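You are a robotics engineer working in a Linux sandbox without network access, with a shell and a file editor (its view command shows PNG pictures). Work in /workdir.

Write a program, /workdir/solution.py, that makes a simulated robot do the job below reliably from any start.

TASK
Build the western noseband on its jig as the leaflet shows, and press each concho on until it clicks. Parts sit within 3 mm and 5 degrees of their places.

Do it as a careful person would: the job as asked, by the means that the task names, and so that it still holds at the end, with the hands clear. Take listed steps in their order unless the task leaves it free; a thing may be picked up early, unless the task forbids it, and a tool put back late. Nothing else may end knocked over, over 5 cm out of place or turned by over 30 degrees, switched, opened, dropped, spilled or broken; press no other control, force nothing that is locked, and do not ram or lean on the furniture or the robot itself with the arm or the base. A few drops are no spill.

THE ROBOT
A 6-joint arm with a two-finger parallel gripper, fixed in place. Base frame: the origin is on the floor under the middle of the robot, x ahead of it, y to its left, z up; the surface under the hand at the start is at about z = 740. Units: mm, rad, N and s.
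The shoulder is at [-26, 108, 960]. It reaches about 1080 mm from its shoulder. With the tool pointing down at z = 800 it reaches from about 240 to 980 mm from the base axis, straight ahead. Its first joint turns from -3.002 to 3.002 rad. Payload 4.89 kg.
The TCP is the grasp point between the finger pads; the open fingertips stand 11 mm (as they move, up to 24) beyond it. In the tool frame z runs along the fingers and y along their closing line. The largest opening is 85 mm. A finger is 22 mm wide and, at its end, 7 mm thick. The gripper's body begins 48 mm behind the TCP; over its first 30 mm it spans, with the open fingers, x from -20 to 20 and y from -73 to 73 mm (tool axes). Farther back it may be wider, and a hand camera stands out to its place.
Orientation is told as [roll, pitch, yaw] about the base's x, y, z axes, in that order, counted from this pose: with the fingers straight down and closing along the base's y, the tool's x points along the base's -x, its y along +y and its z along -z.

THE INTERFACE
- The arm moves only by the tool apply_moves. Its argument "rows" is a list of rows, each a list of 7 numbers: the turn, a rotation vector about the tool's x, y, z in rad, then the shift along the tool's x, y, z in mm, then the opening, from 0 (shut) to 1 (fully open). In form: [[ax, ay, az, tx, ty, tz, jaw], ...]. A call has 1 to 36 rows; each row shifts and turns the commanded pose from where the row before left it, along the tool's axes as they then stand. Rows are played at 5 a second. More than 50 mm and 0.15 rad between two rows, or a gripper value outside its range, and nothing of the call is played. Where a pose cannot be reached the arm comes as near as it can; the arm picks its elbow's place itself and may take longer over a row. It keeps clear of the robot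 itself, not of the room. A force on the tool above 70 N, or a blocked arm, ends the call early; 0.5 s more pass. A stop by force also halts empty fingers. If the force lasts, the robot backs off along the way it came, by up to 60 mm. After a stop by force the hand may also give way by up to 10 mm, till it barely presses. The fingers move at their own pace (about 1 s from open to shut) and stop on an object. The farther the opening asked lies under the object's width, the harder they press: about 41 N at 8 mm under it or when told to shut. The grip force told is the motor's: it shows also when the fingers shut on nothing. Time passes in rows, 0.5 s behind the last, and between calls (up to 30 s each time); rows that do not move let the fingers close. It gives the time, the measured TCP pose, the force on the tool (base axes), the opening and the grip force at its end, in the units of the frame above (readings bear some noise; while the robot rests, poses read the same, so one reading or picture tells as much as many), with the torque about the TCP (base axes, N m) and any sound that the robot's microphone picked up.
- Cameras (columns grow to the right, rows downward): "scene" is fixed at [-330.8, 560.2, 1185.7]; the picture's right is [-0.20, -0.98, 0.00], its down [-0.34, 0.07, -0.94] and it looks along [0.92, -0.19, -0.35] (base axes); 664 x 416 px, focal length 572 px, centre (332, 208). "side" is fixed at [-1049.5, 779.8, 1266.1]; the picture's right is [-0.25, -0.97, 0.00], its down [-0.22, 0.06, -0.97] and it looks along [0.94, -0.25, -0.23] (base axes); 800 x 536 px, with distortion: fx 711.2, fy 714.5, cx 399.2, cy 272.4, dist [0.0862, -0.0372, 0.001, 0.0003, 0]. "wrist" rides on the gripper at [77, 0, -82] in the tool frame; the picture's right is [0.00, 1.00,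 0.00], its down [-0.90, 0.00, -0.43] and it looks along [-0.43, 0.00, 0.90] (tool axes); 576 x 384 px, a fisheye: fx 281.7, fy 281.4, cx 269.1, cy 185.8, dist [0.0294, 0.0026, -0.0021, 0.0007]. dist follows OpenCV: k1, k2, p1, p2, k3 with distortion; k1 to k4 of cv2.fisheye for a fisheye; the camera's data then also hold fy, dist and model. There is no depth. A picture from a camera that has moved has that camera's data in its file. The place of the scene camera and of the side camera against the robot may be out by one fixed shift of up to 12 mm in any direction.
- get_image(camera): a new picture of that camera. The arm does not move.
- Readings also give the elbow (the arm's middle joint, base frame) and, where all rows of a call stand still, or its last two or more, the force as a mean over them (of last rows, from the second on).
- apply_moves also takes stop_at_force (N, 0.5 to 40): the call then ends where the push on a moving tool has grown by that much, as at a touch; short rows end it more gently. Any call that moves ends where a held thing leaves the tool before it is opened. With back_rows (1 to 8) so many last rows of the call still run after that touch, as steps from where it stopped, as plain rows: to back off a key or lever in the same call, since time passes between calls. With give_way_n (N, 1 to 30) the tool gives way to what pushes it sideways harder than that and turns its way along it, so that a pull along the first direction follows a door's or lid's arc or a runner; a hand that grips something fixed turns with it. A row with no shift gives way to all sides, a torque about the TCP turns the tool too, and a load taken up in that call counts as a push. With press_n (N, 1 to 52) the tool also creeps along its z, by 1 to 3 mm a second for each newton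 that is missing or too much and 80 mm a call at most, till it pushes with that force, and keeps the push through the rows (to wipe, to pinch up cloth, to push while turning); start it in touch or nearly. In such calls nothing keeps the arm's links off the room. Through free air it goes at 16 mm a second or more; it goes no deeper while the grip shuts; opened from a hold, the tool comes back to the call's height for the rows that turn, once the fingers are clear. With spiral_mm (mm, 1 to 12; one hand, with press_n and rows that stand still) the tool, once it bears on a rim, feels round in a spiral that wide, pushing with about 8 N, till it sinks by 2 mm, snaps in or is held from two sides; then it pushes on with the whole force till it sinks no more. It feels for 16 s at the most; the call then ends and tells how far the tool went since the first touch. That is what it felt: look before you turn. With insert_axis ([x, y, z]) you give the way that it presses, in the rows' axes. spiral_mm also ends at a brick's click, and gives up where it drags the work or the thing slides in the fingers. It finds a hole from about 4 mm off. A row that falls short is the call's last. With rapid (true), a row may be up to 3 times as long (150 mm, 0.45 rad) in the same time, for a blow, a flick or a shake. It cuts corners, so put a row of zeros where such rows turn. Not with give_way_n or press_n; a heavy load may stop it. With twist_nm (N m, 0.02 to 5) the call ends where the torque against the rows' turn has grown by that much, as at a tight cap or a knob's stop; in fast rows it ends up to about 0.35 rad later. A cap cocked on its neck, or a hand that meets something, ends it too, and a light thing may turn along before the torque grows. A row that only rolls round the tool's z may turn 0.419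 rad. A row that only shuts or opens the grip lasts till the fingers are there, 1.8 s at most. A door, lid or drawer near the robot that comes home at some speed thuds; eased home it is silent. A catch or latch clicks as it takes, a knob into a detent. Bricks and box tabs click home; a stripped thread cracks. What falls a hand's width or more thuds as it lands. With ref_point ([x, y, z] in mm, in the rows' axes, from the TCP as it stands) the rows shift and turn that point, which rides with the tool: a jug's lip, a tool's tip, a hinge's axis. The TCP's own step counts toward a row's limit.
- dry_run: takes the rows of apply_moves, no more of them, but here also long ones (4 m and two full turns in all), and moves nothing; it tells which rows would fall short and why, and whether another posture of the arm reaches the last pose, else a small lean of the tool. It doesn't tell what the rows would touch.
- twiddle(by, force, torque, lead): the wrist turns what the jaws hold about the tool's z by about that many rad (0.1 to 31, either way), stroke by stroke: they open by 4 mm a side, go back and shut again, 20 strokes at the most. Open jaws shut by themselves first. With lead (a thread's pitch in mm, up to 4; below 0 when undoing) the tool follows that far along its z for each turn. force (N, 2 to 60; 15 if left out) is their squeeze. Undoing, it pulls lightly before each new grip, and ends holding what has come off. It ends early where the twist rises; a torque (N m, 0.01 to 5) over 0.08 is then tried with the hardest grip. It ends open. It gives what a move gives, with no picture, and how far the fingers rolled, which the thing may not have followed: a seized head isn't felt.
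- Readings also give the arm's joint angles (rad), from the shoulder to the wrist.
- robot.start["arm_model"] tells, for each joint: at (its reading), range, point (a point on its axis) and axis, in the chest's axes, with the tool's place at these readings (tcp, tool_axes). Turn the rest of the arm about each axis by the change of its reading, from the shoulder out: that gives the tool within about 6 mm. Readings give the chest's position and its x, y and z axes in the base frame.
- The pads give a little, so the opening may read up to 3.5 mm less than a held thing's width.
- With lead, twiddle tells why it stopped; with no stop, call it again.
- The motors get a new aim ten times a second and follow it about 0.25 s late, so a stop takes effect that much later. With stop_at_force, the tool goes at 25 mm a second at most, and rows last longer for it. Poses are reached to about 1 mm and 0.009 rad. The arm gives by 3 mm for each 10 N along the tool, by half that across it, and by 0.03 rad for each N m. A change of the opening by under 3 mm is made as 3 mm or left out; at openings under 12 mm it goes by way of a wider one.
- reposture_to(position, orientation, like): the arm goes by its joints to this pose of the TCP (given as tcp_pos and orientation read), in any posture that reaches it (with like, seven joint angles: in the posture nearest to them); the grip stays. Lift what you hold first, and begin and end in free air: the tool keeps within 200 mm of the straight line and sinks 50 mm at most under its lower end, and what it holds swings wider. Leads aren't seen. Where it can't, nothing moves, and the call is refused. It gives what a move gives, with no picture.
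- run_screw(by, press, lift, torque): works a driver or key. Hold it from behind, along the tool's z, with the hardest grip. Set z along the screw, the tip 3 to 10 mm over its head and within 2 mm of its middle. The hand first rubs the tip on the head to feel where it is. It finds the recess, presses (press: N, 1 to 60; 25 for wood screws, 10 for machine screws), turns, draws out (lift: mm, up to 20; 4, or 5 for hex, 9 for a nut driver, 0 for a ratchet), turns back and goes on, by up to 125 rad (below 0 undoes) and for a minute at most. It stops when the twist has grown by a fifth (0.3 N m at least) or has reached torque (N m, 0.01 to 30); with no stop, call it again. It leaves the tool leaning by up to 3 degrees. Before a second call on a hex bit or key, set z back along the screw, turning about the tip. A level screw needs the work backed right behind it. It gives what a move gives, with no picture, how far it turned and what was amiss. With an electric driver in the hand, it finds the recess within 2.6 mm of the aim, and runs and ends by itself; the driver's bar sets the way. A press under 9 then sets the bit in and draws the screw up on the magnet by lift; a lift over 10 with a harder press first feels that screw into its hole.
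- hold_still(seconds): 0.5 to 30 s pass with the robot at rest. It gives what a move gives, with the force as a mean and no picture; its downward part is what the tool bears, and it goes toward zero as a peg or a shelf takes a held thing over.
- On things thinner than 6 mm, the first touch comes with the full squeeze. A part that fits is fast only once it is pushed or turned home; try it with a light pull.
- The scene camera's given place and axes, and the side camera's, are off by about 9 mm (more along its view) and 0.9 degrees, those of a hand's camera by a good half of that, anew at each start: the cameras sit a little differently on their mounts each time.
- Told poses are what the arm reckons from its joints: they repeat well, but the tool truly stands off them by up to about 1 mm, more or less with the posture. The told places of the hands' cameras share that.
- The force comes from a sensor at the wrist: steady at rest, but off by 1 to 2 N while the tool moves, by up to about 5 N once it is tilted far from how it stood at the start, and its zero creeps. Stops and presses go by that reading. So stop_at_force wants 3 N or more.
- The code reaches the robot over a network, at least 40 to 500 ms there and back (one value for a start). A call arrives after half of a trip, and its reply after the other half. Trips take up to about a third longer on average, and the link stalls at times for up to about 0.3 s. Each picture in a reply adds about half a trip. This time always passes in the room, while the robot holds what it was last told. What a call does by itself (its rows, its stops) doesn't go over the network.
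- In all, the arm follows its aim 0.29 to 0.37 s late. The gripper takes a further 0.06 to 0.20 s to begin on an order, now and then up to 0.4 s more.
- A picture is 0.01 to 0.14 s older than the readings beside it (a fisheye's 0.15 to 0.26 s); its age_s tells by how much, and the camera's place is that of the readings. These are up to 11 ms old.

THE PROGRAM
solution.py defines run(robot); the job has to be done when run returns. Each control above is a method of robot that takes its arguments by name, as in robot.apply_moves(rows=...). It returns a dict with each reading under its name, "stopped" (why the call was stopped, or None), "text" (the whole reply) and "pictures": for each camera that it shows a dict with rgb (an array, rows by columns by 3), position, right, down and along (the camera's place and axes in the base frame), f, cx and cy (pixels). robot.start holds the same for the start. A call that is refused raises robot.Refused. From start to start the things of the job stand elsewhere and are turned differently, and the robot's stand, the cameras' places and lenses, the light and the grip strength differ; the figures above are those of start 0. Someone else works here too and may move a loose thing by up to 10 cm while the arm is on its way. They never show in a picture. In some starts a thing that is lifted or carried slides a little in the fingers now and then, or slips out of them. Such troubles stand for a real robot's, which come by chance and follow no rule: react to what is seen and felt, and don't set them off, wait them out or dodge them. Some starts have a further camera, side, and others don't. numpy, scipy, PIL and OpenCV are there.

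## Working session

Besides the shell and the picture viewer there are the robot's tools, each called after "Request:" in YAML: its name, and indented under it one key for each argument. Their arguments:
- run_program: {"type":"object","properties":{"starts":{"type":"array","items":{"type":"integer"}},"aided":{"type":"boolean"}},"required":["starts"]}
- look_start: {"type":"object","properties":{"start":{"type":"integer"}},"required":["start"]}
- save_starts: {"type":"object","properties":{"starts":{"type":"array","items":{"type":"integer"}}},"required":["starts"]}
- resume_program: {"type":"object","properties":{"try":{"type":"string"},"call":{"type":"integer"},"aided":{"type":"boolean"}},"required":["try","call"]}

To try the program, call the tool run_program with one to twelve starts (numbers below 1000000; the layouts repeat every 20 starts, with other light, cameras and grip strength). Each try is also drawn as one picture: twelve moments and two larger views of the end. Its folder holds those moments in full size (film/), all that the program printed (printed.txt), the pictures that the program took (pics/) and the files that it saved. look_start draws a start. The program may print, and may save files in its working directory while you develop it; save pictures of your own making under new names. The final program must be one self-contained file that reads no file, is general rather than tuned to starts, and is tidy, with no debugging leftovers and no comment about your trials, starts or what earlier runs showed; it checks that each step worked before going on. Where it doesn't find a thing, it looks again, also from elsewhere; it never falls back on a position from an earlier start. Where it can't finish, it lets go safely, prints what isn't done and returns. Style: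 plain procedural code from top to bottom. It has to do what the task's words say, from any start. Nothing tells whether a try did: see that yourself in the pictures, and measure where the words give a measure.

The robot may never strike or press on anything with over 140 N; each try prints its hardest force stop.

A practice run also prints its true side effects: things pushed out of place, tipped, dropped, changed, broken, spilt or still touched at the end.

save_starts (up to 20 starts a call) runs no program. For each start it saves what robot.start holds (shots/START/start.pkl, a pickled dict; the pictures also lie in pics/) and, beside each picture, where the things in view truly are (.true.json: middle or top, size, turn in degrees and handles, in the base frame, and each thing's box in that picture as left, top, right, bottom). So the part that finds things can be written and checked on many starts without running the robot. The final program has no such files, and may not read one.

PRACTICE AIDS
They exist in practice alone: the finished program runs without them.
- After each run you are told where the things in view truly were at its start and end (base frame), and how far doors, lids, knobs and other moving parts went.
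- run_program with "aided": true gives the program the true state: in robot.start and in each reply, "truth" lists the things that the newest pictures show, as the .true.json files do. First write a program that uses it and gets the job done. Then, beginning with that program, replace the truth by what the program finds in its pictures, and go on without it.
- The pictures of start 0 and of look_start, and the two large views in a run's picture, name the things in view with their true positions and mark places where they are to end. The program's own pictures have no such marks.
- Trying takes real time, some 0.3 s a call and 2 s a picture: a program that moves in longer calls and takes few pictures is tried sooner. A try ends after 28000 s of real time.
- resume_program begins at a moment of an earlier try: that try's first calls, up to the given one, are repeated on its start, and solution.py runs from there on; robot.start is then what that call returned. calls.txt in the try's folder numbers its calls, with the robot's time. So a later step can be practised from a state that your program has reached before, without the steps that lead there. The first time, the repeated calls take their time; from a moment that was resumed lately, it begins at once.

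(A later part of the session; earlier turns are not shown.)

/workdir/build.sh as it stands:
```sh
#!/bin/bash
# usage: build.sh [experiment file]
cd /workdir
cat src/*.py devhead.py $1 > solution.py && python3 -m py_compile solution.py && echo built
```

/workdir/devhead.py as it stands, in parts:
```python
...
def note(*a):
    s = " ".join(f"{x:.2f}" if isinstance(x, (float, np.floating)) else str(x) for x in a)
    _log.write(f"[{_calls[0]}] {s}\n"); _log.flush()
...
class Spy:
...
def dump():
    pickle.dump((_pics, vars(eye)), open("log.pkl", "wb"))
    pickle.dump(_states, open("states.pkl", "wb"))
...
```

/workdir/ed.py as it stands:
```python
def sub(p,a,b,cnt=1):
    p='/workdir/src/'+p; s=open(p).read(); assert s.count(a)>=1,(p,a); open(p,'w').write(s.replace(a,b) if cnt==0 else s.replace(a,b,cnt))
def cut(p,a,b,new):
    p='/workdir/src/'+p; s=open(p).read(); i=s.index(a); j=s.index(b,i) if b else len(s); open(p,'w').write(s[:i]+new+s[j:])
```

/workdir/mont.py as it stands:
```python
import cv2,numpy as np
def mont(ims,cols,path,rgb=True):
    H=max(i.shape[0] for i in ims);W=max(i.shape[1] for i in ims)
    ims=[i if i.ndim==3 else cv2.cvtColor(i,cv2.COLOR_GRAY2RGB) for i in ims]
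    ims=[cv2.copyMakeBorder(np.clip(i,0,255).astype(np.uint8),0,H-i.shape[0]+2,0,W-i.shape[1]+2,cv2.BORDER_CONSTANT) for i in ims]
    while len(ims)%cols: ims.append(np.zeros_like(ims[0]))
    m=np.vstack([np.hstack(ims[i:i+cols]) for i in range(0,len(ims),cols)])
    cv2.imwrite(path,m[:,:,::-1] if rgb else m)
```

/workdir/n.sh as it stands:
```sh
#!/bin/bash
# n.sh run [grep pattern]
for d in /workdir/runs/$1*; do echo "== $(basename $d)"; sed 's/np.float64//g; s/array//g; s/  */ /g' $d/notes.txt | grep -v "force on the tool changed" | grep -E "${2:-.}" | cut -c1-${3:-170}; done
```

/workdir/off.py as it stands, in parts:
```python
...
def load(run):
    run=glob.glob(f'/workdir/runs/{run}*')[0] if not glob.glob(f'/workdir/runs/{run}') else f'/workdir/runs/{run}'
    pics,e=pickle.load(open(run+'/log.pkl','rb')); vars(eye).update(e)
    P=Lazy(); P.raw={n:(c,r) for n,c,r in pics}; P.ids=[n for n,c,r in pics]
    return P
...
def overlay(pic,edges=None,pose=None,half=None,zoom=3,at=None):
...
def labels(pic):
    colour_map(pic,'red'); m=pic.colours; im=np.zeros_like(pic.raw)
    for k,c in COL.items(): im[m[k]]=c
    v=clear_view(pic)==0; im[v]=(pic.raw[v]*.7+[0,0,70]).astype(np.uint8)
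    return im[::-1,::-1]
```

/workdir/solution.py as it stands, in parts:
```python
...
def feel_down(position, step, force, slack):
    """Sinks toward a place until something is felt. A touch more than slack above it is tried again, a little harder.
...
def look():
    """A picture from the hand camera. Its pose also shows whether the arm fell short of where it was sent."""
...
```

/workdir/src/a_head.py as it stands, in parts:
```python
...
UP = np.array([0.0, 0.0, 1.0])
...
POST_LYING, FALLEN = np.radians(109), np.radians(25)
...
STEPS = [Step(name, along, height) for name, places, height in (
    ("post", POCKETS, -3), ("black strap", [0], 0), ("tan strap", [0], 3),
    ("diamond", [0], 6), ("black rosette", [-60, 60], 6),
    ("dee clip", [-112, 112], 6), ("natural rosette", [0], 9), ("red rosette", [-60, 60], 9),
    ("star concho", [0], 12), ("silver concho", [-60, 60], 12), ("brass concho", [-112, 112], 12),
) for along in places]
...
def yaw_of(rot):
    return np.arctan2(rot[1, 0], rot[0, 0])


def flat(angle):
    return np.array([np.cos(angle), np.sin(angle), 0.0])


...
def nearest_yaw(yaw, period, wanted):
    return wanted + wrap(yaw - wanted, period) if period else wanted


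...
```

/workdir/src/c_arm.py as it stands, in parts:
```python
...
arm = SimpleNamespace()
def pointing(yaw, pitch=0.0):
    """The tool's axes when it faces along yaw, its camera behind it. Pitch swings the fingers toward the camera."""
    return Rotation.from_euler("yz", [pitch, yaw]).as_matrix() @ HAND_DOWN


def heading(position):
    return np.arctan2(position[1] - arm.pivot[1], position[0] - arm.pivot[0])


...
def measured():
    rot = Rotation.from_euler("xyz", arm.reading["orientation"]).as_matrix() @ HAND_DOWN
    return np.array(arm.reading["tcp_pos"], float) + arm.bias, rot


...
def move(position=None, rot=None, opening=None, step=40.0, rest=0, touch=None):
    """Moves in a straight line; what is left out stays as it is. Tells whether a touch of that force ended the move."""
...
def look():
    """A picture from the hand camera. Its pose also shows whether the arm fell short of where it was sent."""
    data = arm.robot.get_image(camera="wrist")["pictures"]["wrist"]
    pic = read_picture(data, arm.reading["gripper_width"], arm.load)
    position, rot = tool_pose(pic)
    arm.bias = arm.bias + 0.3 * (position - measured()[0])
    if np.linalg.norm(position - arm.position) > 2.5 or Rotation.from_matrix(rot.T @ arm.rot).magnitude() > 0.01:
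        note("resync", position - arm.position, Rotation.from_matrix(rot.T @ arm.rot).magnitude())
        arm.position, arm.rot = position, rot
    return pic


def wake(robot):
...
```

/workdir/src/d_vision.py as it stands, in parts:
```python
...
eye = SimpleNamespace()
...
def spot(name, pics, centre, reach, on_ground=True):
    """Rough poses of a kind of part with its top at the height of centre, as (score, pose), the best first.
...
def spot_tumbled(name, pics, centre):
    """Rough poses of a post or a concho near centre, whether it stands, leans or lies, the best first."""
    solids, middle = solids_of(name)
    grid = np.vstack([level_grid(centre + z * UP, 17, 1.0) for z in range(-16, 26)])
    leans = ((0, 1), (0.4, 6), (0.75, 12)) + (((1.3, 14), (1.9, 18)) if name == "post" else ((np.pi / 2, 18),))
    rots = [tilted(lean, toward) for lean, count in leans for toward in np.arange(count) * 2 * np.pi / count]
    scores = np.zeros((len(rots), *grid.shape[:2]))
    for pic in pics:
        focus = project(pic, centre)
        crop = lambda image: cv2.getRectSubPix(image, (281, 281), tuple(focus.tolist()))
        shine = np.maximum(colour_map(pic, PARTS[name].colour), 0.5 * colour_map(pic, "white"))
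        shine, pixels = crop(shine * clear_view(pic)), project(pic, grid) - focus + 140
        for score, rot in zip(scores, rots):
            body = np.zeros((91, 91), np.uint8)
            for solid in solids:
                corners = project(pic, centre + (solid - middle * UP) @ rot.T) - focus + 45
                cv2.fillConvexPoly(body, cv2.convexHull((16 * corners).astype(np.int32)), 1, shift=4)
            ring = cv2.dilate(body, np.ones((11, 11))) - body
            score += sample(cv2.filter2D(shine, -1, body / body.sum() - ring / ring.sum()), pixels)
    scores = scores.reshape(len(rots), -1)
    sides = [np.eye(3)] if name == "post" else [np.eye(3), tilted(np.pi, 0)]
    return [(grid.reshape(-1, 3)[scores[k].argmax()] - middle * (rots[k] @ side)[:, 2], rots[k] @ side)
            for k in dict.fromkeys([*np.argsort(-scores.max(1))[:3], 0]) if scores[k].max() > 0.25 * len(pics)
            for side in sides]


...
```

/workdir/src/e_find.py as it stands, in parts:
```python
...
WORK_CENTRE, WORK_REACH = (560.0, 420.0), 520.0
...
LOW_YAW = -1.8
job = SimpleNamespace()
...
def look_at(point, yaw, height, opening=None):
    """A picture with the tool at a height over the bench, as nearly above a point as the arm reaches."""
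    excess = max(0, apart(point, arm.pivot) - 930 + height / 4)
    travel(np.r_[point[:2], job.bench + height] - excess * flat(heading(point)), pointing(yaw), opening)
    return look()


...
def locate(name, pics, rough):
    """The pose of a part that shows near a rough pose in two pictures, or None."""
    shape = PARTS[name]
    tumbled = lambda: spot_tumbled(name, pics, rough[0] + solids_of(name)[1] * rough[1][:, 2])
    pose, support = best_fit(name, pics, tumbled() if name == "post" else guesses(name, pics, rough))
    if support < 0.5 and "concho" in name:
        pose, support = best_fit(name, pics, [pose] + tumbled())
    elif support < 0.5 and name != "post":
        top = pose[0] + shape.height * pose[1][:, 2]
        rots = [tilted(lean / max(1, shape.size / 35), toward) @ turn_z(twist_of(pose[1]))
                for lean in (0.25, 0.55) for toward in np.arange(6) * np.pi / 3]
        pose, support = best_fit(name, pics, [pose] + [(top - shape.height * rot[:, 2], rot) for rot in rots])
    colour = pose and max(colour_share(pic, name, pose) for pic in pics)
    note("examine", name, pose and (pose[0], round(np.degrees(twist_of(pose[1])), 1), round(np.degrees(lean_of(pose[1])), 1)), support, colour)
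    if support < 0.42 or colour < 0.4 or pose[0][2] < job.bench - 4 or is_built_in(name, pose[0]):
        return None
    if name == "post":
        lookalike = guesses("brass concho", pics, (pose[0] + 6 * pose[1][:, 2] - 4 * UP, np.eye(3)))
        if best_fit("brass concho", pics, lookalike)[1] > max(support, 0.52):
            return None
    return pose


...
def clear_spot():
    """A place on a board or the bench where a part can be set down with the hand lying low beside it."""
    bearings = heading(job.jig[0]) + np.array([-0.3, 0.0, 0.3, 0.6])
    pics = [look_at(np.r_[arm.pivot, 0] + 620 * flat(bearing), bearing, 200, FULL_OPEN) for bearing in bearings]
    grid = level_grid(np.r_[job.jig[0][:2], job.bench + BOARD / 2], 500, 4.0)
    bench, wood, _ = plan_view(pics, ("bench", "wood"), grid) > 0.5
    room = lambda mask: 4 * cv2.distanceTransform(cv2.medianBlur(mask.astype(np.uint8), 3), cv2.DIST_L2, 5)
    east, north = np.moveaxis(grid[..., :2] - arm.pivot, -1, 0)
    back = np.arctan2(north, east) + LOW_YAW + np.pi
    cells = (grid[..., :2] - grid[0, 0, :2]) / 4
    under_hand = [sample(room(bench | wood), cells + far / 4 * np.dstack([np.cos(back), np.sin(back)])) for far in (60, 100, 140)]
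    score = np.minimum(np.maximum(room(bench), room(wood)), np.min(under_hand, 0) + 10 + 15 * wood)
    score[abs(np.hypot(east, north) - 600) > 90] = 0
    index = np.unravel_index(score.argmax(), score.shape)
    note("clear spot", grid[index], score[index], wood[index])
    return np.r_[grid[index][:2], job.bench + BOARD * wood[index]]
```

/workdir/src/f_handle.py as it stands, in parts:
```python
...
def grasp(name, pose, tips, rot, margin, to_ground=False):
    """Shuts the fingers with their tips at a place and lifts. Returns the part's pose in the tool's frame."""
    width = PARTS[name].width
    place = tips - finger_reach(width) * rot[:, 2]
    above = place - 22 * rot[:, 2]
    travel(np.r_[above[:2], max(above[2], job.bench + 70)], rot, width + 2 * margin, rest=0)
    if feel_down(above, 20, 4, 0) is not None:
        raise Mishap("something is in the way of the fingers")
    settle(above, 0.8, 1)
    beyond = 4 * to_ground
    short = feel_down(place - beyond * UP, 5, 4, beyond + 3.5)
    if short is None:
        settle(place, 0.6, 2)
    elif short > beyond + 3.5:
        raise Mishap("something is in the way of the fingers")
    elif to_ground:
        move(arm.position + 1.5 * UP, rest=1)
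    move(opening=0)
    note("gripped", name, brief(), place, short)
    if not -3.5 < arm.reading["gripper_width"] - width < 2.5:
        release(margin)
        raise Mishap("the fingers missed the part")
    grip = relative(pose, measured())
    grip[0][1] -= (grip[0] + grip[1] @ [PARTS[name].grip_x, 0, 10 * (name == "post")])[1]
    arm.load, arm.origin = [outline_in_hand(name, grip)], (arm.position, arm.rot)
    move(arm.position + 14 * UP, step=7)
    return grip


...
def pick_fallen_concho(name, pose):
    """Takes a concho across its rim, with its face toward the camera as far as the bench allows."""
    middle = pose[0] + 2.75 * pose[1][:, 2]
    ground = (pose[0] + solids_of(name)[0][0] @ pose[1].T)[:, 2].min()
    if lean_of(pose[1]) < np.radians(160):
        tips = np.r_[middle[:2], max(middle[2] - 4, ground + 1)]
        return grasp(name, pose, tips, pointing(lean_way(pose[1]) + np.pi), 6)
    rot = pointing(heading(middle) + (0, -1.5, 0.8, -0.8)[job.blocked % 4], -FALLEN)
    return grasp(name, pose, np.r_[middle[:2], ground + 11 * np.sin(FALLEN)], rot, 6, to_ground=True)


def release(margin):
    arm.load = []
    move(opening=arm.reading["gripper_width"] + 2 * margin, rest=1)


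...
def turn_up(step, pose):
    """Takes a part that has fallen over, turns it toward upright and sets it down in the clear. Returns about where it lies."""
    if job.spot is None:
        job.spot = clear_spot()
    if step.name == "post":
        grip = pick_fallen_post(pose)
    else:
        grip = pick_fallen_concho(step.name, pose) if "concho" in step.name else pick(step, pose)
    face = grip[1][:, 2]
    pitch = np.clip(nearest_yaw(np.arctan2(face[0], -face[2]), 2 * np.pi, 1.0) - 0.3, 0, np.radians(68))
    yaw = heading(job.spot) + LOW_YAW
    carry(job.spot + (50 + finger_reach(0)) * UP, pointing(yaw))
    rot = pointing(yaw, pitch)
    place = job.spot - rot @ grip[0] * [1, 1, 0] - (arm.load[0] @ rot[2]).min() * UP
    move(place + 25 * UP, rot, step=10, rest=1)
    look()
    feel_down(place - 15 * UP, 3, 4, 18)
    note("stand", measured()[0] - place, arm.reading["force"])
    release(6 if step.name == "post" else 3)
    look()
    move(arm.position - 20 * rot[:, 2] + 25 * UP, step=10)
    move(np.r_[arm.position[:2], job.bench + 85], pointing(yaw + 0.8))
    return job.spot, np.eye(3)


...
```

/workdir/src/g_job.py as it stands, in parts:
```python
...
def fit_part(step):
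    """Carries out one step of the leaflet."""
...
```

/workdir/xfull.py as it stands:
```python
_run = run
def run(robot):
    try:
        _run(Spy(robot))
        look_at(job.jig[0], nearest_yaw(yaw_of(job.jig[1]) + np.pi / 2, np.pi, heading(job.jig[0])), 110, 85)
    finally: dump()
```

```bash
cd /workdir && python3 - <<'EOF'
from ed import *
sub('e_find.py',"back = np.arctan2(north, east) + LOW_YAW + np.pi","back = np.arctan2(north, east) + LOW_YAW")
sub('e_find.py',"for far in (60, 100, 140)]","for far in (60, 100, 140, 180)]")
sub('e_find.py','tumbled() if name == "post" else guesses','[rough] + tumbled() if name == "post" else guesses')
sub('d_vision.py',"if scores[k].max() > 0.25 * len(pics)","if k == 0 or scores[k].max() > 0.25 * len(pics)")
cut('c_arm.py',"    if np.linalg.norm(position - arm.position) > 2.5","    return pic",'''    shift, turn = position - arm.position, Rotation.from_matrix(rot @ arm.rot.T)
    share = 1.0 if np.linalg.norm(shift) > 4.5 or turn.magnitude() > 0.018 else 0.15
    if share == 1: note("resync", shift, turn.magnitude() * 1000)
    arm.position, arm.rot = arm.position + share * shift, Rotation.from_rotvec(share * turn.as_rotvec()).as_matrix() @ arm.rot
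''')
EOF
./n.sh 014 . 200 | tail -40; python3 -c "
import pickle
s=pickle.load(open('/workdir/runs/014_start0/states.pkl','rb')); print(list(s))
e,j,a=pickle.loads(s[max(s)]); print(e.keys(), j.keys(), a.keys())"; tail -3 runs/014_start0/calls.txt
```

```text
[491] examine silver concho (([864.95, 29.36, 756.37]), (17.7), (0.0)) 0.70 1.00
[496] gripped silver concho [865.07 29.61 781.38] o[0.002, -0.002, 0.044] F[-0.3, -0.4, 0.8] w24.8/41.4 [864.95 29.36 781.53] False
[500] jig [-0.07 0.14 0. ] 0.02 [0.87]
[500] in hand [ 0.18 0. 25. ] [-0.04 0.18 -0.02] [0.02 0.21 0.12] [0.76] [0.76]
[505] down [ 0.43 0.05 -2.02] [-0.1, -0.3, 2.2]
[506] press 15 [0.61 0.38 0.52] True
[512] examine silver concho (([676.59, 342.32, 772.84]), (20.7), (0.0)) 0.66 1.00
[512] seated? [-0.08 -0.28 0.79] 0.16 0.00
[512] ---- Step(name='brass concho', along=-112, height=12)
[512] candidates brass concho [(0.85, 729, 154), (0.8, 787, 16), (0.62, 284, 606), (0.59, 365, 399), (0.59, 309, 444), (0.57, 380, 389), (0.53, 416, 426), (0.5, 432, 461)]
[516] examine brass concho (([731.17, 150.21, 756.04]), (0.0), (0.0)) 0.64 0.83
[522] gripped brass concho [730.89 150.66 782.13] o[0.003, -0.002, 0.218] F[-0.3, -0.2, 1.4] w20.0/40.4 [731.17 150.21 781.44] False
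[524] ! [730.89 150.46 813.13] o[0.002, -0.002, 0.218] F[-0.2, -0.1, 0.0] w0.0/21.2 ['stopped in row 2: the held thing left the tool; the commanded pose is now the measured one']
[524] MISHAP the part slipped out of the fingers
[529] candidates brass concho [(0.9, 718, 179), (0.87, 784, 16)]
[533] examine brass concho (([722.31, 182.2 , 741.21]), (0.0), (0.0)) 0.33 1.00
[537] examine brass concho (([789.63, 13.65, 756.3 ]), (0.0), (0.0)) 0.65 0.90
[542] gripped brass concho [789.95 13.71 781.38] o[-0.002, 0.002, -1.482] F[-0.2, -0.3, 0.6] w19.5/40.8 [789.63 13.65 781.71] False
[546] jig [-0.49 -0.15 0. ] 0.04 [0.9]
[546] in hand [-0.09 0. 25.07] [-0.23 0.16 -0.36] [ 0.01 -0.04 0. ] [0.69] [0.72]
[551] down [-0.91 0.42 -1.98] [0.1, -0.4, 1.7]
[552] press 15 [0.91 0.61 0.77] True
[558] examine brass concho (([516.11, 282.93, 772.51]), (20.5), (0.0)) 0.63 0.77
[562] candidates brass concho []
[566] examine brass concho (([284.62, 607.27, 757.59]), (0.0), (0.0)) 0.07 0.00
[570] candidates brass concho []
[574] examine brass concho (([363.51, 400.41, 757.74]), (0.0), (0.0)) 0.15 0.00
[578] examine brass concho (([308.45, 443.2 , 758.97]), (0.0), (0.0)) 0.21 0.00
[582] examine brass concho (([381.37, 389.57, 756.65]), (0.0), (0.0)) 0.13 0.00
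[586] examine brass concho (([415.39, 427.32, 757.64]), (0.0), (0.0)) 0.07 0.00
[590] examine brass concho (([432.6 , 461.78, 758.6 ]), (0.0), (0.0)) 0.08 0.00
[607] candidates brass concho [(0.92, 720, 188)]
[611] examine brass concho (([720.53, 187.07, 758.75]), (0.0), (0.0)) 0.22 0.90
[628] candidates brass concho [(0.89, 718, 191), (0.71, 523, 278), (0.26, 726, 175)]
[632] examine brass concho (([722.45, 182.54, 744.14]), (0.0), (0.0)) 0.33 1.00
[636] examine brass concho (([515.93, 283.06, 772.91]), (0.0), (0.0)) 0.59 0.73
[653] candidates brass concho [(0.94, 725, 175), (0.89, 706, 188), (0.69, 515, 293)]
[657] examine brass concho (([720.77, 184.44, 744.65]), (-1.7), (28.2)) 0.35 0.89
[661] examine brass concho (([721.69, 182.18, 742.85]), (0.0), (0.0)) 0.35 1.00
[665] examine brass concho (([516.15, 282.44, 773.23]), (-0.0), (4.7)) 0.63 0.78
[32, 57, 80, 101, 124, 146, 188, 214, 234, 254, 279, 302, 327, 351, 374, 397, 451, 487, 512]
dict_keys(['error', 'cast']) dict_keys(['bench', 'done', 'leads', 'jig', 'blocked']) dict_keys(['bias', 'pivot', 'position', 'rot', 'opening', 'load', 'clicked'])
666 1274.7 s apply_moves
667 1278.3 s apply_moves
668 1278.5 s get_image
```

```bash
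cd /workdir && cat > x5.py <<'EOF'
def run(robot):
    robot = Spy(robot)
    try:
        wake(robot); _calls[0] = 558
        e, j, a = pickle.loads(pickle.load(open("/workdir/runs/014_start0/states.pkl", "rb"))[512])
        vars(eye).update(e); job.bench, job.jig = j["bench"], j["jig"]; arm.bias = a["bias"]; arm.position, arm.rot = measured()
        arm.opening = arm.reading["gripper_width"]
        job.done, job.pics, job.leads, job.emptied = STEPS[:-1], [], {"brass concho": []}, []
        fit_part(STEPS[-1])
        look_at(job.jig[0], nearest_yaw(yaw_of(job.jig[1]) + np.pi / 2, np.pi, heading(job.jig[0])), 110, 85)
    finally: dump()
EOF
./build.sh x5.py
```

```text
built
```

Request:
resume_program:
  try: "014_start0"
  call: 558

```text
start 0: the program crashed; ended at 1445 s after 218 calls; force stops 0; side effects: none; picture: runs/018_start0/film.png
truly, at the start (base frame, mm): noseband jig middle [621.0, 322.0, 750.0], turned 21.0 degrees; rivet post middle [294.0, 460.0, 750.0], turned -148.0 degrees; rivet post middle [443.0, 462.0, 759.0], turned 118.0 degrees; rivet post middle [284.0, 610.0, 759.0], turned 47.0 degrees; rivet post middle [375.0, 397.0, 759.0], turned 37.0 degrees; rivet post middle [426.0, 426.0, 759.0], turned -33.0 degrees; black backing strap middle [483.0, 660.0, 760.0], turned -45.0 degrees; tan stitched strap middle [908.0, 212.0, 760.0], turned -42.0 degrees; turquoise diamond middle [850.0, 148.0, 759.0], turned -42.0 degrees; black rosette middle [357.0, 664.0, 759.0], turned -45.0 degrees; black rosette middle [778.0, 214.0, 759.0], turned -42.0 degrees; red rosette middle [422.0, 599.0, 759.0], turned -45.0 degrees; red rosette middle [923.0, 83.0, 759.0], turned -42.0 degrees; natural rosette middle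 [487.0, 534.0, 759.0], turned -45.0 degrees; dee clip middle [330.0, 580.0, 761.0], turned -45.0 degrees; dee clip middle [408.0, 503.0, 761.0], turned -45.0 degrees
truly, at the end (base frame, mm): noseband jig middle [621.0, 322.0, 750.0], turned 21.0 degrees; rivet post middle [565.0, 301.0, 767.0], turned -179.0 degrees; rivet post middle [677.0, 343.0, 767.0], turned 97.0 degrees; rivet post middle [516.0, 284.0, 767.0], turned 9.0 degrees; rivet post middle [621.0, 323.0, 767.0], turned 15.0 degrees; rivet post middle [726.0, 362.0, 767.0], turned -55.0 degrees; black backing strap middle [621.0, 322.0, 762.0], turned 20.0 degrees; tan stitched strap middle [621.0, 323.0, 765.0], turned 20.0 degrees; turquoise diamond middle [621.0, 323.0, 768.0], turned 20.0 degrees; black rosette middle [677.0, 343.0, 768.0], turned -98.0 degrees; black rosette middle [564.0, 301.0, 768.0], turned -38.0 degrees; red rosette middle [565.0, 300.0, 771.0], turned -78.0 degrees; red rosette middle [677.0, 344.0, 771.0], turned -38.0 degrees; natural rosette middle [621.0, 322.0, 771.0], turned -59.0 degrees; dee clip middle [740.0, 367.0, 770.0], turned 21.0 degrees; dee clip middle [502.0, 278.0, 770.0], turned -161.0 degrees
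brass concho: the fingers missed the part
brass concho: the fingers missed the part
brass concho: the fingers missed the part
brass concho: the fingers missed the part
brass concho: the fingers missed the part
brass concho: the fingers missed the part
brass concho: the fingers missed the part
brass concho: the fingers missed the part
brass concho: the fingers missed the part
brass concho: the fingers missed the part
brass concho: the fingers missed the part
brass concho: the fingers missed the part
Traceback (most recent call last):
  File "solution.py", line 1254, in run
    fit_part(STEPS[-1])
    ~~~~~~~~^^^^^^^^^^^
  File "solution.py", line 1160, in fit_part
    raise Trouble(f"the {step.name} could not be fitted")
<run_path>.Trouble: the brass concho could not be fitted
```

```bash
cd /workdir && ./n.sh 018 . 200 | head -40
```

```text
== 018_start0
[575] candidates brass concho [(0.91, 720, 188)]
[579] examine brass concho (([722.55, 182.3 , 756. ]), (180.0), (180.0)) 0.68 1.00
[587] clear spot [336.37 513.59 744.55] 59.19 True
[591] felt 4.16 [1.2, 0.2, 0.8]
[593] gripped brass concho [711.63 178.95 778.67] o[0.002, -0.44, 0.273] F[-0.5, 0.5, 5.0] w0.0/30.8 [712.81 179.62 774.31] 4.16
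[594] MISHAP the fingers missed the part
[600] candidates brass concho [(0.91, 721, 182)]
[604] examine brass concho (([726.35, 182.73, 755.81]), (180.0), (180.0)) 0.69 1.00
[607] felt 4.19 [-0.4, -0.2, 0.7]
[609] gripped brass concho [723.19 194.64 778.51] o[0.002, -0.436, -1.229] F[-1.3, 0.7, 4.4] w0.0/30.5 [722.99 192.26 774.12] 4.19
[610] MISHAP the fingers missed the part
[616] candidates brass concho [(0.91, 723, 178)]
[620] examine brass concho (([727.16, 179.28, 755.54]), (180.0), (180.0)) 0.65 1.00
[623] felt 4.37 [0.8, -0.7, 1.4]
[625] gripped brass concho [722.33 168.83 779.12] o[-0.004, -0.435, 1.065] F[-0.5, -1.3, 6.7] w0.0/31.2 [722.25 170.45 773.85] 4.37
[626] MISHAP the fingers missed the part
[632] candidates brass concho [(0.92, 723, 180)]
[636] examine brass concho (([728.18, 182.72, 755.64]), (180.0), (180.0)) 0.70 1.00
[640] felt 4.45 [0.7, 0.2, 0.1]
[642] gripped brass concho [717.57 188.43 777.71] o[-0.002, -0.442, -0.532] F[-1.0, -0.3, 3.2] w0.0/30.8 [719.48 187.85 773.96] 4.45
[643] MISHAP the fingers missed the part
[649] candidates brass concho [(0.9, 726, 178)]
[653] examine brass concho (([731.87, 179.13, 756.16]), (180.0), (180.0)) 0.67 1.00
[656] felt 5.01 [0.5, 1.6, 1.1]
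[658] gripped brass concho [720.28 176.15 779.09] o[0.0, -0.437, 0.26] F[-0.7, -0.1, 3.1] w0.0/30.7 [722.11 176.53 774.47] 5.01
[659] MISHAP the fingers missed the part
[665] candidates brass concho [(0.91, 730, 178)]
[669] examine brass concho (([735.48, 180.25, 755.41]), (180.0), (180.0)) 0.66 1.00
[672] felt 4.70 [-0.2, -0.1, 0.8]
[674] gripped brass concho [732.21 192.26 778.42] o[0.004, -0.44, -1.243] F[-0.3, 0.5, 5.4] w0.0/30.8 [732.19 189.8 773.72] 4.70
[675] MISHAP the fingers missed the part
[681] candidates brass concho [(0.91, 733, 175)]
[685] examine brass concho (([737.79, 177.44, 755.61]), (180.0), (180.0)) 0.70 1.00
[688] felt 4.47 [0.7, -0.1, 1.3]
[690] gripped brass concho [732.95 166.91 779.29] o[-0.009, -0.438, 1.057] F[-0.2, -1.3, 7.6] w0.0/30.5 [732.82 168.64 773.92] 4.47
[691] MISHAP the fingers missed the part
[697] candidates brass concho [(0.93, 734, 178)]
[701] examine brass concho (([739.39, 179.71, 755.57]), (180.0), (180.0)) 0.70 1.00
[705] felt 4.61 [0.3, 0.1, 0.0]
```

```bash
cd /workdir && python3 - <<'EOF'
from ed import *
cut('f_handle.py',"    rot = pointing(heading(middle) + (0, -1.5","def release",'''    yaw = heading(middle) + (0, -1.5, 0.8, -0.8)[job.blocked % 4]
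    tips = np.r_[middle[:2], ground + 11 * np.sin(FALLEN)] + 6.5 * flat(yaw)
    return grasp(name, pose, tips, pointing(yaw, -FALLEN), 6, to_ground=True)


''')
sub('f_handle.py',"move(arm.position + 1.5 * UP, rest=1)","move(arm.position + 1.2 * UP, rest=1)")
EOF
./build.sh x5.py
```

```text
built
```

Request:
resume_program:
  try: "014_start0"
  call: 558

```text
start 0: the program ran to its end; ended at 1264 s after 109 calls; force stops 0; side effects: none; picture: runs/019_start0/film.png
truly, at the start (base frame, mm): noseband jig middle [621.0, 322.0, 750.0], turned 21.0 degrees; rivet post middle [294.0, 460.0, 750.0], turned -148.0 degrees; rivet post middle [443.0, 462.0, 759.0], turned 118.0 degrees; rivet post middle [284.0, 610.0, 759.0], turned 47.0 degrees; rivet post middle [375.0, 397.0, 759.0], turned 37.0 degrees; rivet post middle [426.0, 426.0, 759.0], turned -33.0 degrees; black backing strap middle [483.0, 660.0, 760.0], turned -45.0 degrees; tan stitched strap middle [908.0, 212.0, 760.0], turned -42.0 degrees; turquoise diamond middle [850.0, 148.0, 759.0], turned -42.0 degrees; black rosette middle [357.0, 664.0, 759.0], turned -45.0 degrees; black rosette middle [778.0, 214.0, 759.0], turned -42.0 degrees; red rosette middle [422.0, 599.0, 759.0], turned -45.0 degrees; red rosette middle [923.0, 83.0, 759.0], turned -42.0 degrees; natural rosette middle [487.0, 534.0, 759.0], turned -45.0 degrees; dee clip middle [330.0, 580.0, 761.0], turned -45.0 degrees; dee clip middle [408.0, 503.0, 761.0], turned -45.0 degrees
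truly, at the end (base frame, mm): noseband jig middle [621.0, 322.0, 750.0], turned 21.0 degrees; black backing strap middle [621.0, 322.0, 762.0], turned 20.0 degrees; tan stitched strap middle [621.0, 323.0, 765.0], turned 20.0 degrees; turquoise diamond middle [622.0, 323.0, 768.0], turned 20.0 degrees; black rosette middle [677.0, 343.0, 768.0], turned -98.0 degrees; black rosette middle [565.0, 301.0, 768.0], turned -38.0 degrees; red rosette middle [565.0, 301.0, 771.0], turned -78.0 degrees; red rosette middle [677.0, 344.0, 771.0], turned -38.0 degrees; natural rosette middle [621.0, 323.0, 771.0], turned -59.0 degrees; dee clip middle [740.0, 367.0, 770.0], turned 21.0 degrees; dee clip middle [502.0, 278.0, 770.0], turned -161.0 degrees; brass concho middle [726.0, 362.0, 777.0], turned 156.0 degrees; sun concho middle [677.0, 343.0, 777.0], turned -9.0 degrees; star concho middle [621.0, 323.0, 777.0], turned -51.0 degrees; sun concho middle [565.0, 301.0, 777.0], turned -9.0 degrees; brass concho middle [516.0, 284.0, 777.0], turned 63.0 degrees
```

```bash
cd /workdir && ./n.sh 019 . 200 | head -60
```

```text
== 019_start0
[575] candidates brass concho [(0.91, 720, 188)]
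[579] examine brass concho (([722.83, 182.09, 755.54]), (180.0), (180.0)) 0.69 1.00
[587] clear spot [332.37 529.59 744.55] 48.91 True
[590] felt 4.80 [1.0, -0.1, 0.7]
[592] gripped brass concho [718.32 179.92 775.95] o[-0.005, -0.438, 0.27] F[0.6, -0.2, -0.5] w20.0/40.3 [719.36 181.14 773.86] 4.80
[598] felt 18.24 [0.2, -0.8, 6.1]
[599] felt 18.24 [0.4, -0.7, 5.5]
[599] stand [ 0.79 -0.5 3.24] [0.4, -0.7, 5.5]
[607] examine brass concho (([322.4 , 538.57, 755.68]), (180.0), (180.0)) 0.63 0.96
[610] felt 4.51 [0.5, -0.4, 1.2]
[612] gripped brass concho [320.5 533.46 775.6 ] o[0.002, -0.434, 1.119] F[0.4, -0.2, 0.7] w20.0/41.1 [320.82 535.33 773.99] 4.51
[618] felt 17.45 [0.7, -0.7, 5.9]
[618] stand [ 0.55 -0.19 2.45] [0.7, -0.7, 5.9]
[626] examine brass concho (([332.75, 525.4 , 759.17]), (-3.2), (90.2)) 0.56 0.70
[630] gripped brass concho [330.78 527.02 779.3 ] o[-0.002, -0.002, -0.749] F[-0.4, -0.5, 0.8] w20.0/41.3 [330.74 527.28 779.07] None
[636] felt 18.79 [0.4, -1.0, 5.9]
[637] felt 18.89 [0.2, -1.2, 5.7]
[637] stand [-0.18 0.08 3.89] [0.2, -1.2, 5.7]
[645] examine brass concho (([332.46, 528.9 , 748.59]), (0.0), (0.0)) 0.66 0.84
[649] gripped brass concho [332.54 528.93 773.61] o[0.002, -0.002, 1.098] F[-0.6, -0.6, 0.4] w19.5/41.2 [332.46 528.9 773.99] None
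[653] jig [0.22 0.46 0. ] 0.00 [0.94]
[653] in hand 0 [-0.04 0.15 -0.17] [ 0.01 -0.05 -0. ] [0.7 0.71 0.69]
[658] felt 7.28 [0.0, -0.6, 1.9]
[658] down [ 0.38 0.34 -2.28]
[659] press 15 [0.53 0.18 1.18] True
[665] examine brass concho (([725.67, 360.81, 772.98]), (20.5), (0.0)) 0.63 0.72
[665] seated? [ 0.36 -0.16 0.93] 0.00 0.00
```

```bash
cd /workdir && python3 - <<'EOF'
from ed import *
sub('f_handle.py',"    tips = np.r_[middle[:2], ground + 11 * np.sin(FALLEN)] + 6.5 * flat(yaw)\n    return grasp(name, pose, tips, pointing(yaw, -FALLEN), 6, to_ground=True)",
 "    tips = np.r_[middle[:2], ground + 5.5] + 6.5 * flat(yaw)\n    return grasp(name, pose, tips, pointing(yaw, np.radians(-30)), 6, to_ground=True)")
sub('f_handle.py',"step=10, rest=1)\n    look()\n    feel_down(place - 15 * UP, 3, 4, 18)","step=10, rest=1)\n    feel_down(place - 15 * UP, 3, 4, 21)")
sub('f_handle.py',"else 3)\n    look()\n","else 3)\n")
EOF
cat > final.sh <<'EOF'
#!/bin/bash
# builds the final solution.py from src only, without the dev notes
cd /workdir
cat src/*.py | grep -vE '^\s*(if .*: )?note\(' | python3 -c "import sys; print(sys.stdin.read().rstrip())" > ${1:-solution.py}
python3 -m py_compile ${1:-solution.py} && grep -nE 'note\(|brief\(|mark\(\)' ${1:-solution.py}; echo final built
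EOF
chmod +x final.sh; ./final.sh /tmp/f.py; python3 -m pyflakes /tmp/f.py 2>&1 | head
./build.sh xfull.py
```

```text
final built
python3.13: No module named pyflakes
built
```

Request:
run_program:
  starts: [61,65,66,68,69,71]

```text
start 61: the program ran to its end; ended at 1064 s after 493 calls; force stops 0; side effects: none; picture: runs/020_start61/film.png
truly, at the start (base frame, mm): noseband jig middle [605.0, 562.0, 750.0], turned -45.0 degrees; rivet post middle [201.0, 691.0, 750.0], turned 1.0 degrees; rivet post middle [245.0, 786.0, 759.0], turned -67.0 degrees; rivet post middle [311.0, 693.0, 759.0], turned -60.0 degrees; rivet post middle [332.0, 611.0, 759.0], turned -108.0 degrees; rivet post middle [380.0, 615.0, 759.0], turned -180.0 degrees; black backing strap middle [448.0, 837.0, 760.0], turned -45.0 degrees; tan stitched strap middle [888.0, 367.0, 760.0], turned -48.0 degrees; turquoise diamond middle [824.0, 310.0, 759.0], turned -48.0 degrees; black rosette middle [322.0, 841.0, 759.0], turned -45.0 degrees; black rosette middle [759.0, 383.0, 759.0], turned -48.0 degrees; red rosette middle [387.0, 776.0, 759.0], turned -45.0 degrees; red rosette middle [889.0, 237.0, 759.0], turned -48.0 degrees; natural rosette middle [452.0, 711.0, 759.0], turned -45.0 degrees; dee clip middle [295.0, 757.0, 761.0], turned -45.0 degrees; dee clip middle [373.0, 679.0, 761.0], turned -45.0 degrees
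truly, at the end (base frame, mm): noseband jig middle [605.0, 562.0, 750.0], turned -45.0 degrees; rivet post middle [526.0, 642.0, 767.0], turned -23.0 degrees; rivet post middle [563.0, 605.0, 767.0], turned -93.0 degrees; rivet post middle [605.0, 562.0, 767.0], turned -81.0 degrees; rivet post middle [647.0, 520.0, 767.0], turned -132.0 degrees; rivet post middle [684.0, 483.0, 767.0], turned 156.0 degrees; black backing strap middle [605.0, 562.0, 762.0], turned -45.0 degrees; tan stitched strap middle [605.0, 562.0, 765.0], turned -45.0 degrees; turquoise diamond middle [605.0, 563.0, 768.0], turned -45.0 degrees; black rosette middle [647.0, 520.0, 768.0], turned -144.0 degrees; black rosette middle [562.0, 605.0, 768.0], turned 56.0 degrees; red rosette middle [387.0, 776.0, 759.0], turned -45.0 degrees; red rosette middle [889.0, 237.0, 759.0], turned -48.0 degrees; natural rosette middle [452.0, 711.0, 759.0], turned -45.0 degrees; dee clip middle [694.0, 472.0, 770.0], turned -44.0 degrees; dee clip middle [514.0, 653.0, 770.0], turned 134.0 degrees
Stopped: no natural rosette was found. Not done: natural rosette, red rosette, red rosette, star concho, silver concho, silver concho, brass concho, brass concho

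start 65: the program ran to its end; ended at 900 s after 573 calls; force stops 0; side effects: none; picture: runs/020_start65/film.png
truly, at the start (base frame, mm): noseband jig middle [640.0, 456.0, 750.0], turned -45.0 degrees; rivet post middle [227.0, 598.0, 752.0], turned 176.0 degrees; rivet post middle [327.0, 497.0, 750.0], turned -166.0 degrees; rivet post middle [304.0, 542.0, 759.0], turned 74.0 degrees; rivet post middle [441.0, 512.0, 759.0], turned -86.0 degrees; rivet post middle [266.0, 669.0, 759.0], turned -100.0 degrees; black backing strap middle [483.0, 730.0, 760.0], turned -45.0 degrees; tan stitched strap middle [917.0, 276.0, 760.0], turned -46.0 degrees; turquoise diamond middle [855.0, 217.0, 759.0], turned -46.0 degrees; black rosette middle [357.0, 735.0, 759.0], turned -45.0 degrees; black rosette middle [787.0, 288.0, 759.0], turned -46.0 degrees; red rosette middle [422.0, 670.0, 759.0], turned -45.0 degrees; red rosette middle [923.0, 146.0, 759.0], turned -46.0 degrees; natural rosette middle [487.0, 605.0, 759.0], turned -45.0 degrees; dee clip middle [330.0, 651.0, 761.0], turned -45.0 degrees; dee clip middle [408.0, 573.0, 761.0], turned -45.0 degrees
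truly, at the end (base frame, mm): noseband jig middle [640.0, 456.0, 750.0], turned -45.0 degrees; rivet post middle [560.0, 535.0, 767.0], turned 87.0 degrees; rivet post middle [683.0, 414.0, 767.0], turned 166.0 degrees; rivet post middle [641.0, 456.0, 767.0], turned 44.0 degrees; rivet post middle [720.0, 377.0, 767.0], turned -113.0 degrees; rivet post middle [598.0, 499.0, 767.0], turned -131.0 degrees; black backing strap middle [640.0, 456.0, 762.0], turned -45.0 degrees; tan stitched strap middle [640.0, 456.0, 765.0], turned -45.0 degrees; turquoise diamond middle [641.0, 456.0, 768.0], turned 134.0 degrees; black rosette middle [683.0, 414.0, 768.0], turned -144.0 degrees; black rosette middle [598.0, 498.0, 768.0], turned -127.0 degrees; red rosette middle [683.0, 414.0, 771.0], turned -144.0 degrees; red rosette middle [598.0, 498.0, 771.0], turned -85.0 degrees; natural rosette middle [640.0, 456.0, 771.0], turned -145.0 degrees; dee clip middle [730.0, 366.0, 770.0], turned -46.0 degrees; dee clip middle [549.0, 546.0, 770.0], turned 134.0 degrees
The noseband is complete.

start 66: the program ran to its end; ended at 1094 s after 591 calls; force stops 0; side effects: none; picture: runs/020_start66/film.png
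truly, at the start (base frame, mm): noseband jig middle [605.0, 491.0, 750.0], turned -45.0 degrees; rivet post middle [210.0, 675.0, 759.0], turned -45.0 degrees; rivet post middle [355.0, 511.0, 759.0], turned -8.0 degrees; rivet post middle [202.0, 611.0, 745.0], turned 76.0 degrees; rivet post middle [267.0, 606.0, 759.0], turned 133.0 degrees; rivet post middle [231.0, 708.0, 759.0], turned 32.0 degrees; black backing strap middle [448.0, 766.0, 760.0], turned -45.0 degrees; tan stitched strap middle [870.0, 304.0, 760.0], turned -44.0 degrees; turquoise diamond middle [810.0, 243.0, 759.0], turned -44.0 degrees; black rosette middle [322.0, 770.0, 759.0], turned -45.0 degrees; black rosette middle [740.0, 312.0, 759.0], turned -44.0 degrees; red rosette middle [387.0, 705.0, 759.0], turned -45.0 degrees; red rosette middle [880.0, 174.0, 759.0], turned -44.0 degrees; natural rosette middle [452.0, 640.0, 759.0], turned -45.0 degrees; dee clip middle [295.0, 686.0, 761.0], turned -45.0 degrees; dee clip middle [373.0, 609.0, 761.0], turned -45.0 degrees
truly, at the end (base frame, mm): noseband jig middle [605.0, 491.0, 750.0], turned -45.0 degrees; rivet post middle [526.0, 571.0, 767.0], turned -74.0 degrees; rivet post middle [684.0, 413.0, 767.0], turned -34.0 degrees; rivet post middle [605.0, 492.0, 767.0], turned 105.0 degrees; rivet post middle [647.0, 449.0, 767.0], turned 99.0 degrees; rivet post middle [563.0, 534.0, 767.0], turned 3.0 degrees; black backing strap middle [605.0, 492.0, 762.0], turned -45.0 degrees; tan stitched strap middle [605.0, 491.0, 765.0], turned -45.0 degrees; turquoise diamond middle [605.0, 491.0, 768.0], turned 135.0 degrees; black rosette middle [647.0, 449.0, 768.0], turned -146.0 degrees; black rosette middle [562.0, 534.0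, 768.0], turned 55.0 degrees; red rosette middle [647.0, 449.0, 771.0], turned -146.0 degrees; red rosette middle [563.0, 535.0, 771.0], turned 93.0 degrees; natural rosette middle [605.0, 492.0, 771.0], turned -145.0 degrees; dee clip middle [515.0, 582.0, 770.0], turned 135.0 degrees; dee clip middle [694.0, 402.0, 770.0], turned -47.0 degrees
black strap: the part slipped out of the fingers
black strap: the fingers missed the part
tan strap: the part slipped out of the fingers
The noseband is complete.

start 68: the program crashed; ended at 92 s after 65 calls; force stops 0; side effects: none; picture: runs/020_start68/film.png
truly, at the start (base frame, mm): noseband jig middle [661.0, 483.0, 750.0], turned 46.0 degrees; rivet post middle [260.0, 624.0, 745.0], turned -47.0 degrees; rivet post middle [201.0, 691.0, 750.0], turned 57.0 degrees; rivet post middle [285.0, 708.0, 759.0], turned -153.0 degrees; rivet post middle [288.0, 605.0, 750.0], turned 52.0 degrees; rivet post middle [394.0, 541.0, 759.0], turned 23.0 degrees; black backing strap middle [483.0, 801.0, 760.0], turned -45.0 degrees; tan stitched strap middle [917.0, 335.0, 760.0], turned -43.0 degrees; turquoise diamond middle [858.0, 273.0, 759.0], turned -43.0 degrees; black rosette middle [357.0, 805.0, 759.0], turned -45.0 degrees; black rosette middle [787.0, 340.0, 759.0], turned -43.0 degrees; red rosette middle [422.0, 740.0, 759.0], turned -45.0 degrees; red rosette middle [929.0, 205.0, 759.0], turned -43.0 degrees; natural rosette middle [487.0, 675.0, 759.0], turned -45.0 degrees; dee clip middle [330.0, 722.0, 761.0], turned -45.0 degrees; dee clip middle [408.0, 644.0, 761.0], turned -45.0 degrees
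truly, at the end (base frame, mm): noseband jig middle [661.0, 483.0, 750.0], turned 46.0 degrees; rivet post middle [260.0, 624.0, 745.0], turned -47.0 degrees; rivet post middle [201.0, 691.0, 750.0], turned 57.0 degrees; rivet post middle [285.0, 708.0, 759.0], turned -153.0 degrees; rivet post middle [288.0, 605.0, 750.0], turned 52.0 degrees; rivet post middle [394.0, 541.0, 759.0], turned 23.0 degrees; black backing strap middle [483.0, 801.0, 760.0], turned -45.0 degrees; tan stitched strap middle [917.0, 335.0, 760.0], turned -43.0 degrees; turquoise diamond middle [858.0, 273.0, 759.0], turned -43.0 degrees; black rosette middle [357.0, 805.0, 759.0], turned -45.0 degrees; black rosette middle [787.0, 340.0, 759.0], turned -43.0 degrees; red rosette middle [422.0, 740.0, 759.0], turned -45.0 degrees; red rosette middle [929.0, 205.0, 759.0], turned -43.0 degrees; natural rosette middle [487.0, 675.0, 759.0], turned -45.0 degrees; dee clip middle [330.0, 722.0, 761.0], turned -45.0 degrees; dee clip middle [408.0, 644.0, 761.0], turned -45.0 degrees
Stopped: the jig was not found. Not done: post, post, post, post, post, black strap, tan strap, diamond, black rosette, black rosette, dee clip, dee clip, natural rosette, red rosette, red rosette, star concho, silver concho, silver concho, brass concho, brass concho
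Traceback (most recent call last):
  File "solution.py", line 1249, in run
    look_at(job.jig[0], nearest_yaw(yaw_of(job.jig[1]) + np.pi / 2, np.pi, heading(job.jig[0])), 110, 85)
            ~~~~~~~^^^
TypeError: 'NoneType' object is not subscriptable

start 69: the program ran to its end; ended at 1008 s after 517 calls; force stops 0; side effects: none; picture: runs/020_start69/film.png
truly, at the start (base frame, mm): noseband jig middle [640.0, 456.0, 750.0], turned -45.0 degrees; rivet post middle [325.0, 518.0, 759.0], turned 156.0 degrees; rivet post middle [272.0, 583.0, 759.0], turned 70.0 degrees; rivet post middle [262.0, 677.0, 759.0], turned 112.0 degrees; rivet post middle [383.0, 503.0, 759.0], turned -150.0 degrees; rivet post middle [358.0, 605.0, 759.0], turned 114.0 degrees; black backing strap middle [483.0, 730.0, 760.0], turned -45.0 degrees; tan stitched strap middle [919.0, 263.0, 760.0], turned -47.0 degrees; turquoise diamond middle [856.0, 205.0, 759.0], turned -47.0 degrees; black rosette middle [357.0, 735.0, 759.0], turned -45.0 degrees; black rosette middle [789.0, 277.0, 759.0], turned -47.0 degrees; red rosette middle [422.0, 670.0, 759.0], turned -45.0 degrees; red rosette middle [922.0, 133.0, 759.0], turned -47.0 degrees; natural rosette middle [487.0, 605.0, 759.0], turned -45.0 degrees; dee clip middle [330.0, 651.0, 761.0], turned -45.0 degrees; dee clip middle [408.0, 573.0, 761.0], turned -45.0 degrees
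truly, at the end (base frame, mm): noseband jig middle [640.0, 456.0, 750.0], turned -45.0 degrees; rivet post middle [683.0, 414.0, 767.0], turned 126.0 degrees; rivet post middle [598.0, 499.0, 767.0], turned 43.0 degrees; rivet post middle [561.0, 536.0, 767.0], turned 83.0 degrees; rivet post middle [720.0, 377.0, 767.0], turned -178.0 degrees; rivet post middle [640.0, 456.0, 767.0], turned 88.0 degrees; black backing strap middle [640.0, 456.0, 762.0], turned -45.0 degrees; tan stitched strap middle [641.0, 456.0, 765.0], turned -45.0 degrees; turquoise diamond middle [640.0, 456.0, 768.0], turned 135.0 degrees; black rosette middle [683.0, 414.0, 768.0], turned -144.0 degrees; black rosette middle [598.0, 499.0, 768.0], turned -105.0 degrees; red rosette middle [598.0, 499.0, 771.0], turned -143.0 degrees; red rosette middle [683.0, 414.0, 771.0], turned -84.0 degrees; natural rosette middle [640.0, 456.0, 771.0], turned -125.0 degrees; dee clip middle [550.0, 546.0, 770.0], turned 137.0 degrees; dee clip middle [730.0, 367.0, 770.0], turned -45.0 degrees
The noseband is complete.

start 71: the program ran to its end; ended at 914 s after 547 calls; force stops 0; side effects: none; picture: runs/020_start71/film.png
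truly, at the start (base frame, mm): noseband jig middle [605.0, 350.0, 750.0], turned -45.0 degrees; rivet post middle [212.0, 467.0, 750.0], turned -65.0 degrees; rivet post middle [257.0, 427.0, 752.0], turned -115.0 degrees; rivet post middle [312.0, 473.0, 759.0], turned -9.0 degrees; rivet post middle [191.0, 515.0, 759.0], turned 115.0 degrees; rivet post middle [290.0, 396.0, 750.0], turned -171.0 degrees; black backing strap middle [448.0, 624.0, 760.0], turned -45.0 degrees; tan stitched strap middle [870.0, 164.0, 760.0], turned -45.0 degrees; turquoise diamond middle [809.0, 103.0, 759.0], turned -45.0 degrees; black rosette middle [322.0, 629.0, 759.0], turned -45.0 degrees; black rosette middle [740.0, 173.0, 759.0], turned -45.0 degrees; red rosette middle [387.0, 564.0, 759.0], turned -45.0 degrees; red rosette middle [878.0, 34.0, 759.0], turned -45.0 degrees; natural rosette middle [452.0, 499.0, 759.0], turned -45.0 degrees; dee clip middle [295.0, 545.0, 761.0], turned -45.0 degrees; dee clip middle [373.0, 467.0, 761.0], turned -45.0 degrees
truly, at the end (base frame, mm): noseband jig middle [605.0, 350.0, 750.0], turned -45.0 degrees; rivet post middle [563.0, 392.0, 767.0], turned -98.0 degrees; rivet post middle [605.0, 350.0, 767.0], turned 120.0 degrees; rivet post middle [647.0, 307.0, 767.0], turned -44.0 degrees; rivet post middle [526.0, 429.0, 767.0], turned 81.0 degrees; rivet post middle [684.0, 271.0, 767.0], turned 151.0 degrees; black backing strap middle [605.0, 350.0, 762.0], turned -45.0 degrees; tan stitched strap middle [605.0, 350.0, 765.0], turned -45.0 degrees; turquoise diamond middle [605.0, 349.0, 768.0], turned 135.0 degrees; black rosette middle [647.0, 308.0, 768.0], turned -164.0 degrees; black rosette middle [563.0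, 393.0, 768.0], turned -104.0 degrees; red rosette middle [563.0, 392.0, 771.0], turned -144.0 degrees; red rosette middle [648.0, 308.0, 771.0], turned -104.0 degrees; natural rosette middle [605.0, 350.0, 771.0], turned -144.0 degrees; dee clip middle [695.0, 261.0, 770.0], turned -45.0 degrees; dee clip middle [515.0, 440.0, 770.0], turned 135.0 degrees
The noseband is complete.
```

```bash
cd /workdir && ./n.sh 020_start61 'natural' 200 | head -20; ./n.sh 020_start68 . | head; cat > t22.py <<'EOF'
from off import *
P=load('020_start68'); print(eye.cast)
pics=[P[i] for i in P.ids[:8]]
print([(round(float(s),2),p[0].round()) for s,p in spot("jig", pics, np.r_[WORK_CENTRE, 760], WORK_REACH)])
ims=[overlay(pics[1],zoom=1),labels(pics[1])]
P=load('020_start61'); print(eye.cast)
pics=[P[i] for i in P.ids[:8]]
ims+=[overlay(pics[1],zoom=1),labels(pics[1])]
mont(ims,2,'v/a.png')
EOF
python3 t22.py
```

```text
== 020_start61
[347] ---- Step(name='natural rosette', along=0, height=9)
[347] candidates natural rosette [(0.26, 810, 452)]
[351] examine natural rosette (([809.08, 454.27, 759.9 ]), (-0.7), (0.0)) 0.02 0.00
[355] candidates natural rosette [(0.36, 653, 500), (0.29, 675, 518), (0.25, 883, 561)]
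[359] examine natural rosette (([881.02, 562.74, 760.65]), (15.7), (29.0)) 0.45 0.13
[363] examine natural rosette (([672.12, 515.08, 759.56]), (-0.3), (33.4)) 0.23 0.17
[367] examine natural rosette (([655.89, 503.89, 760.38]), (9.9), (0.0)) 0.22 0.08
[384] candidates natural rosette []
[401] candidates natural rosette [(0.46, 846, 621), (0.44, 880, 579), (0.42, 638, 506), (0.41, 592, 540), (0.39, 547, 600), (0.32, 571, 561), (0.3, 599, 600), (0.29, 618, 527), (0.28, 664, 496)]
[405] examine natural rosette (([845. , 620.13, 757.86]), (25.7), (45.1)) 0.47 0.00
[409] examine natural rosette (([878.09, 579.21, 759.11]), (1.4), (20.4)) 0.43 0.25
[413] examine natural rosette (([642.65, 510.77, 759.01]), (21.4), (0.0)) 0.20 0.13
[417] examine natural rosette (([593.4 , 544.22, 761.43]), (16.0), (0.0)) 0.19 0.16
[421] examine natural rosette (([548.38, 600.26, 757.6 ]), (6.3), (0.0)) 0.21 0.13
[425] examine natural rosette (([568.41, 556.88, 757.08]), (16.2), (0.0)) 0.20 0.13
[429] examine natural rosette (([599.76, 597.28, 756.47]), (22.6), (0.0)) 0.20 0.08
[433] examine natural rosette (([619.97, 526.3 , 757.17]), (14.2), (0.0)) 0.27 0.08
[437] examine natural rosette (([668.65, 496.88, 762.33]), (19.8), (0.0)) 0.28 0.09
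[454] candidates natural rosette [(0.52, 612, 181), (0.5, 589, 202), (0.4, 914, 545), (0.39, 573, 225), (0.38, 872, 571), (0.37, 584, 545), (0.35, 636, 166), (0.34, 745, 743), (0.34, 779, 688)]
== 020_start68
[-0.57 -0.05]
[]
[ 0.07 -0.08]
```

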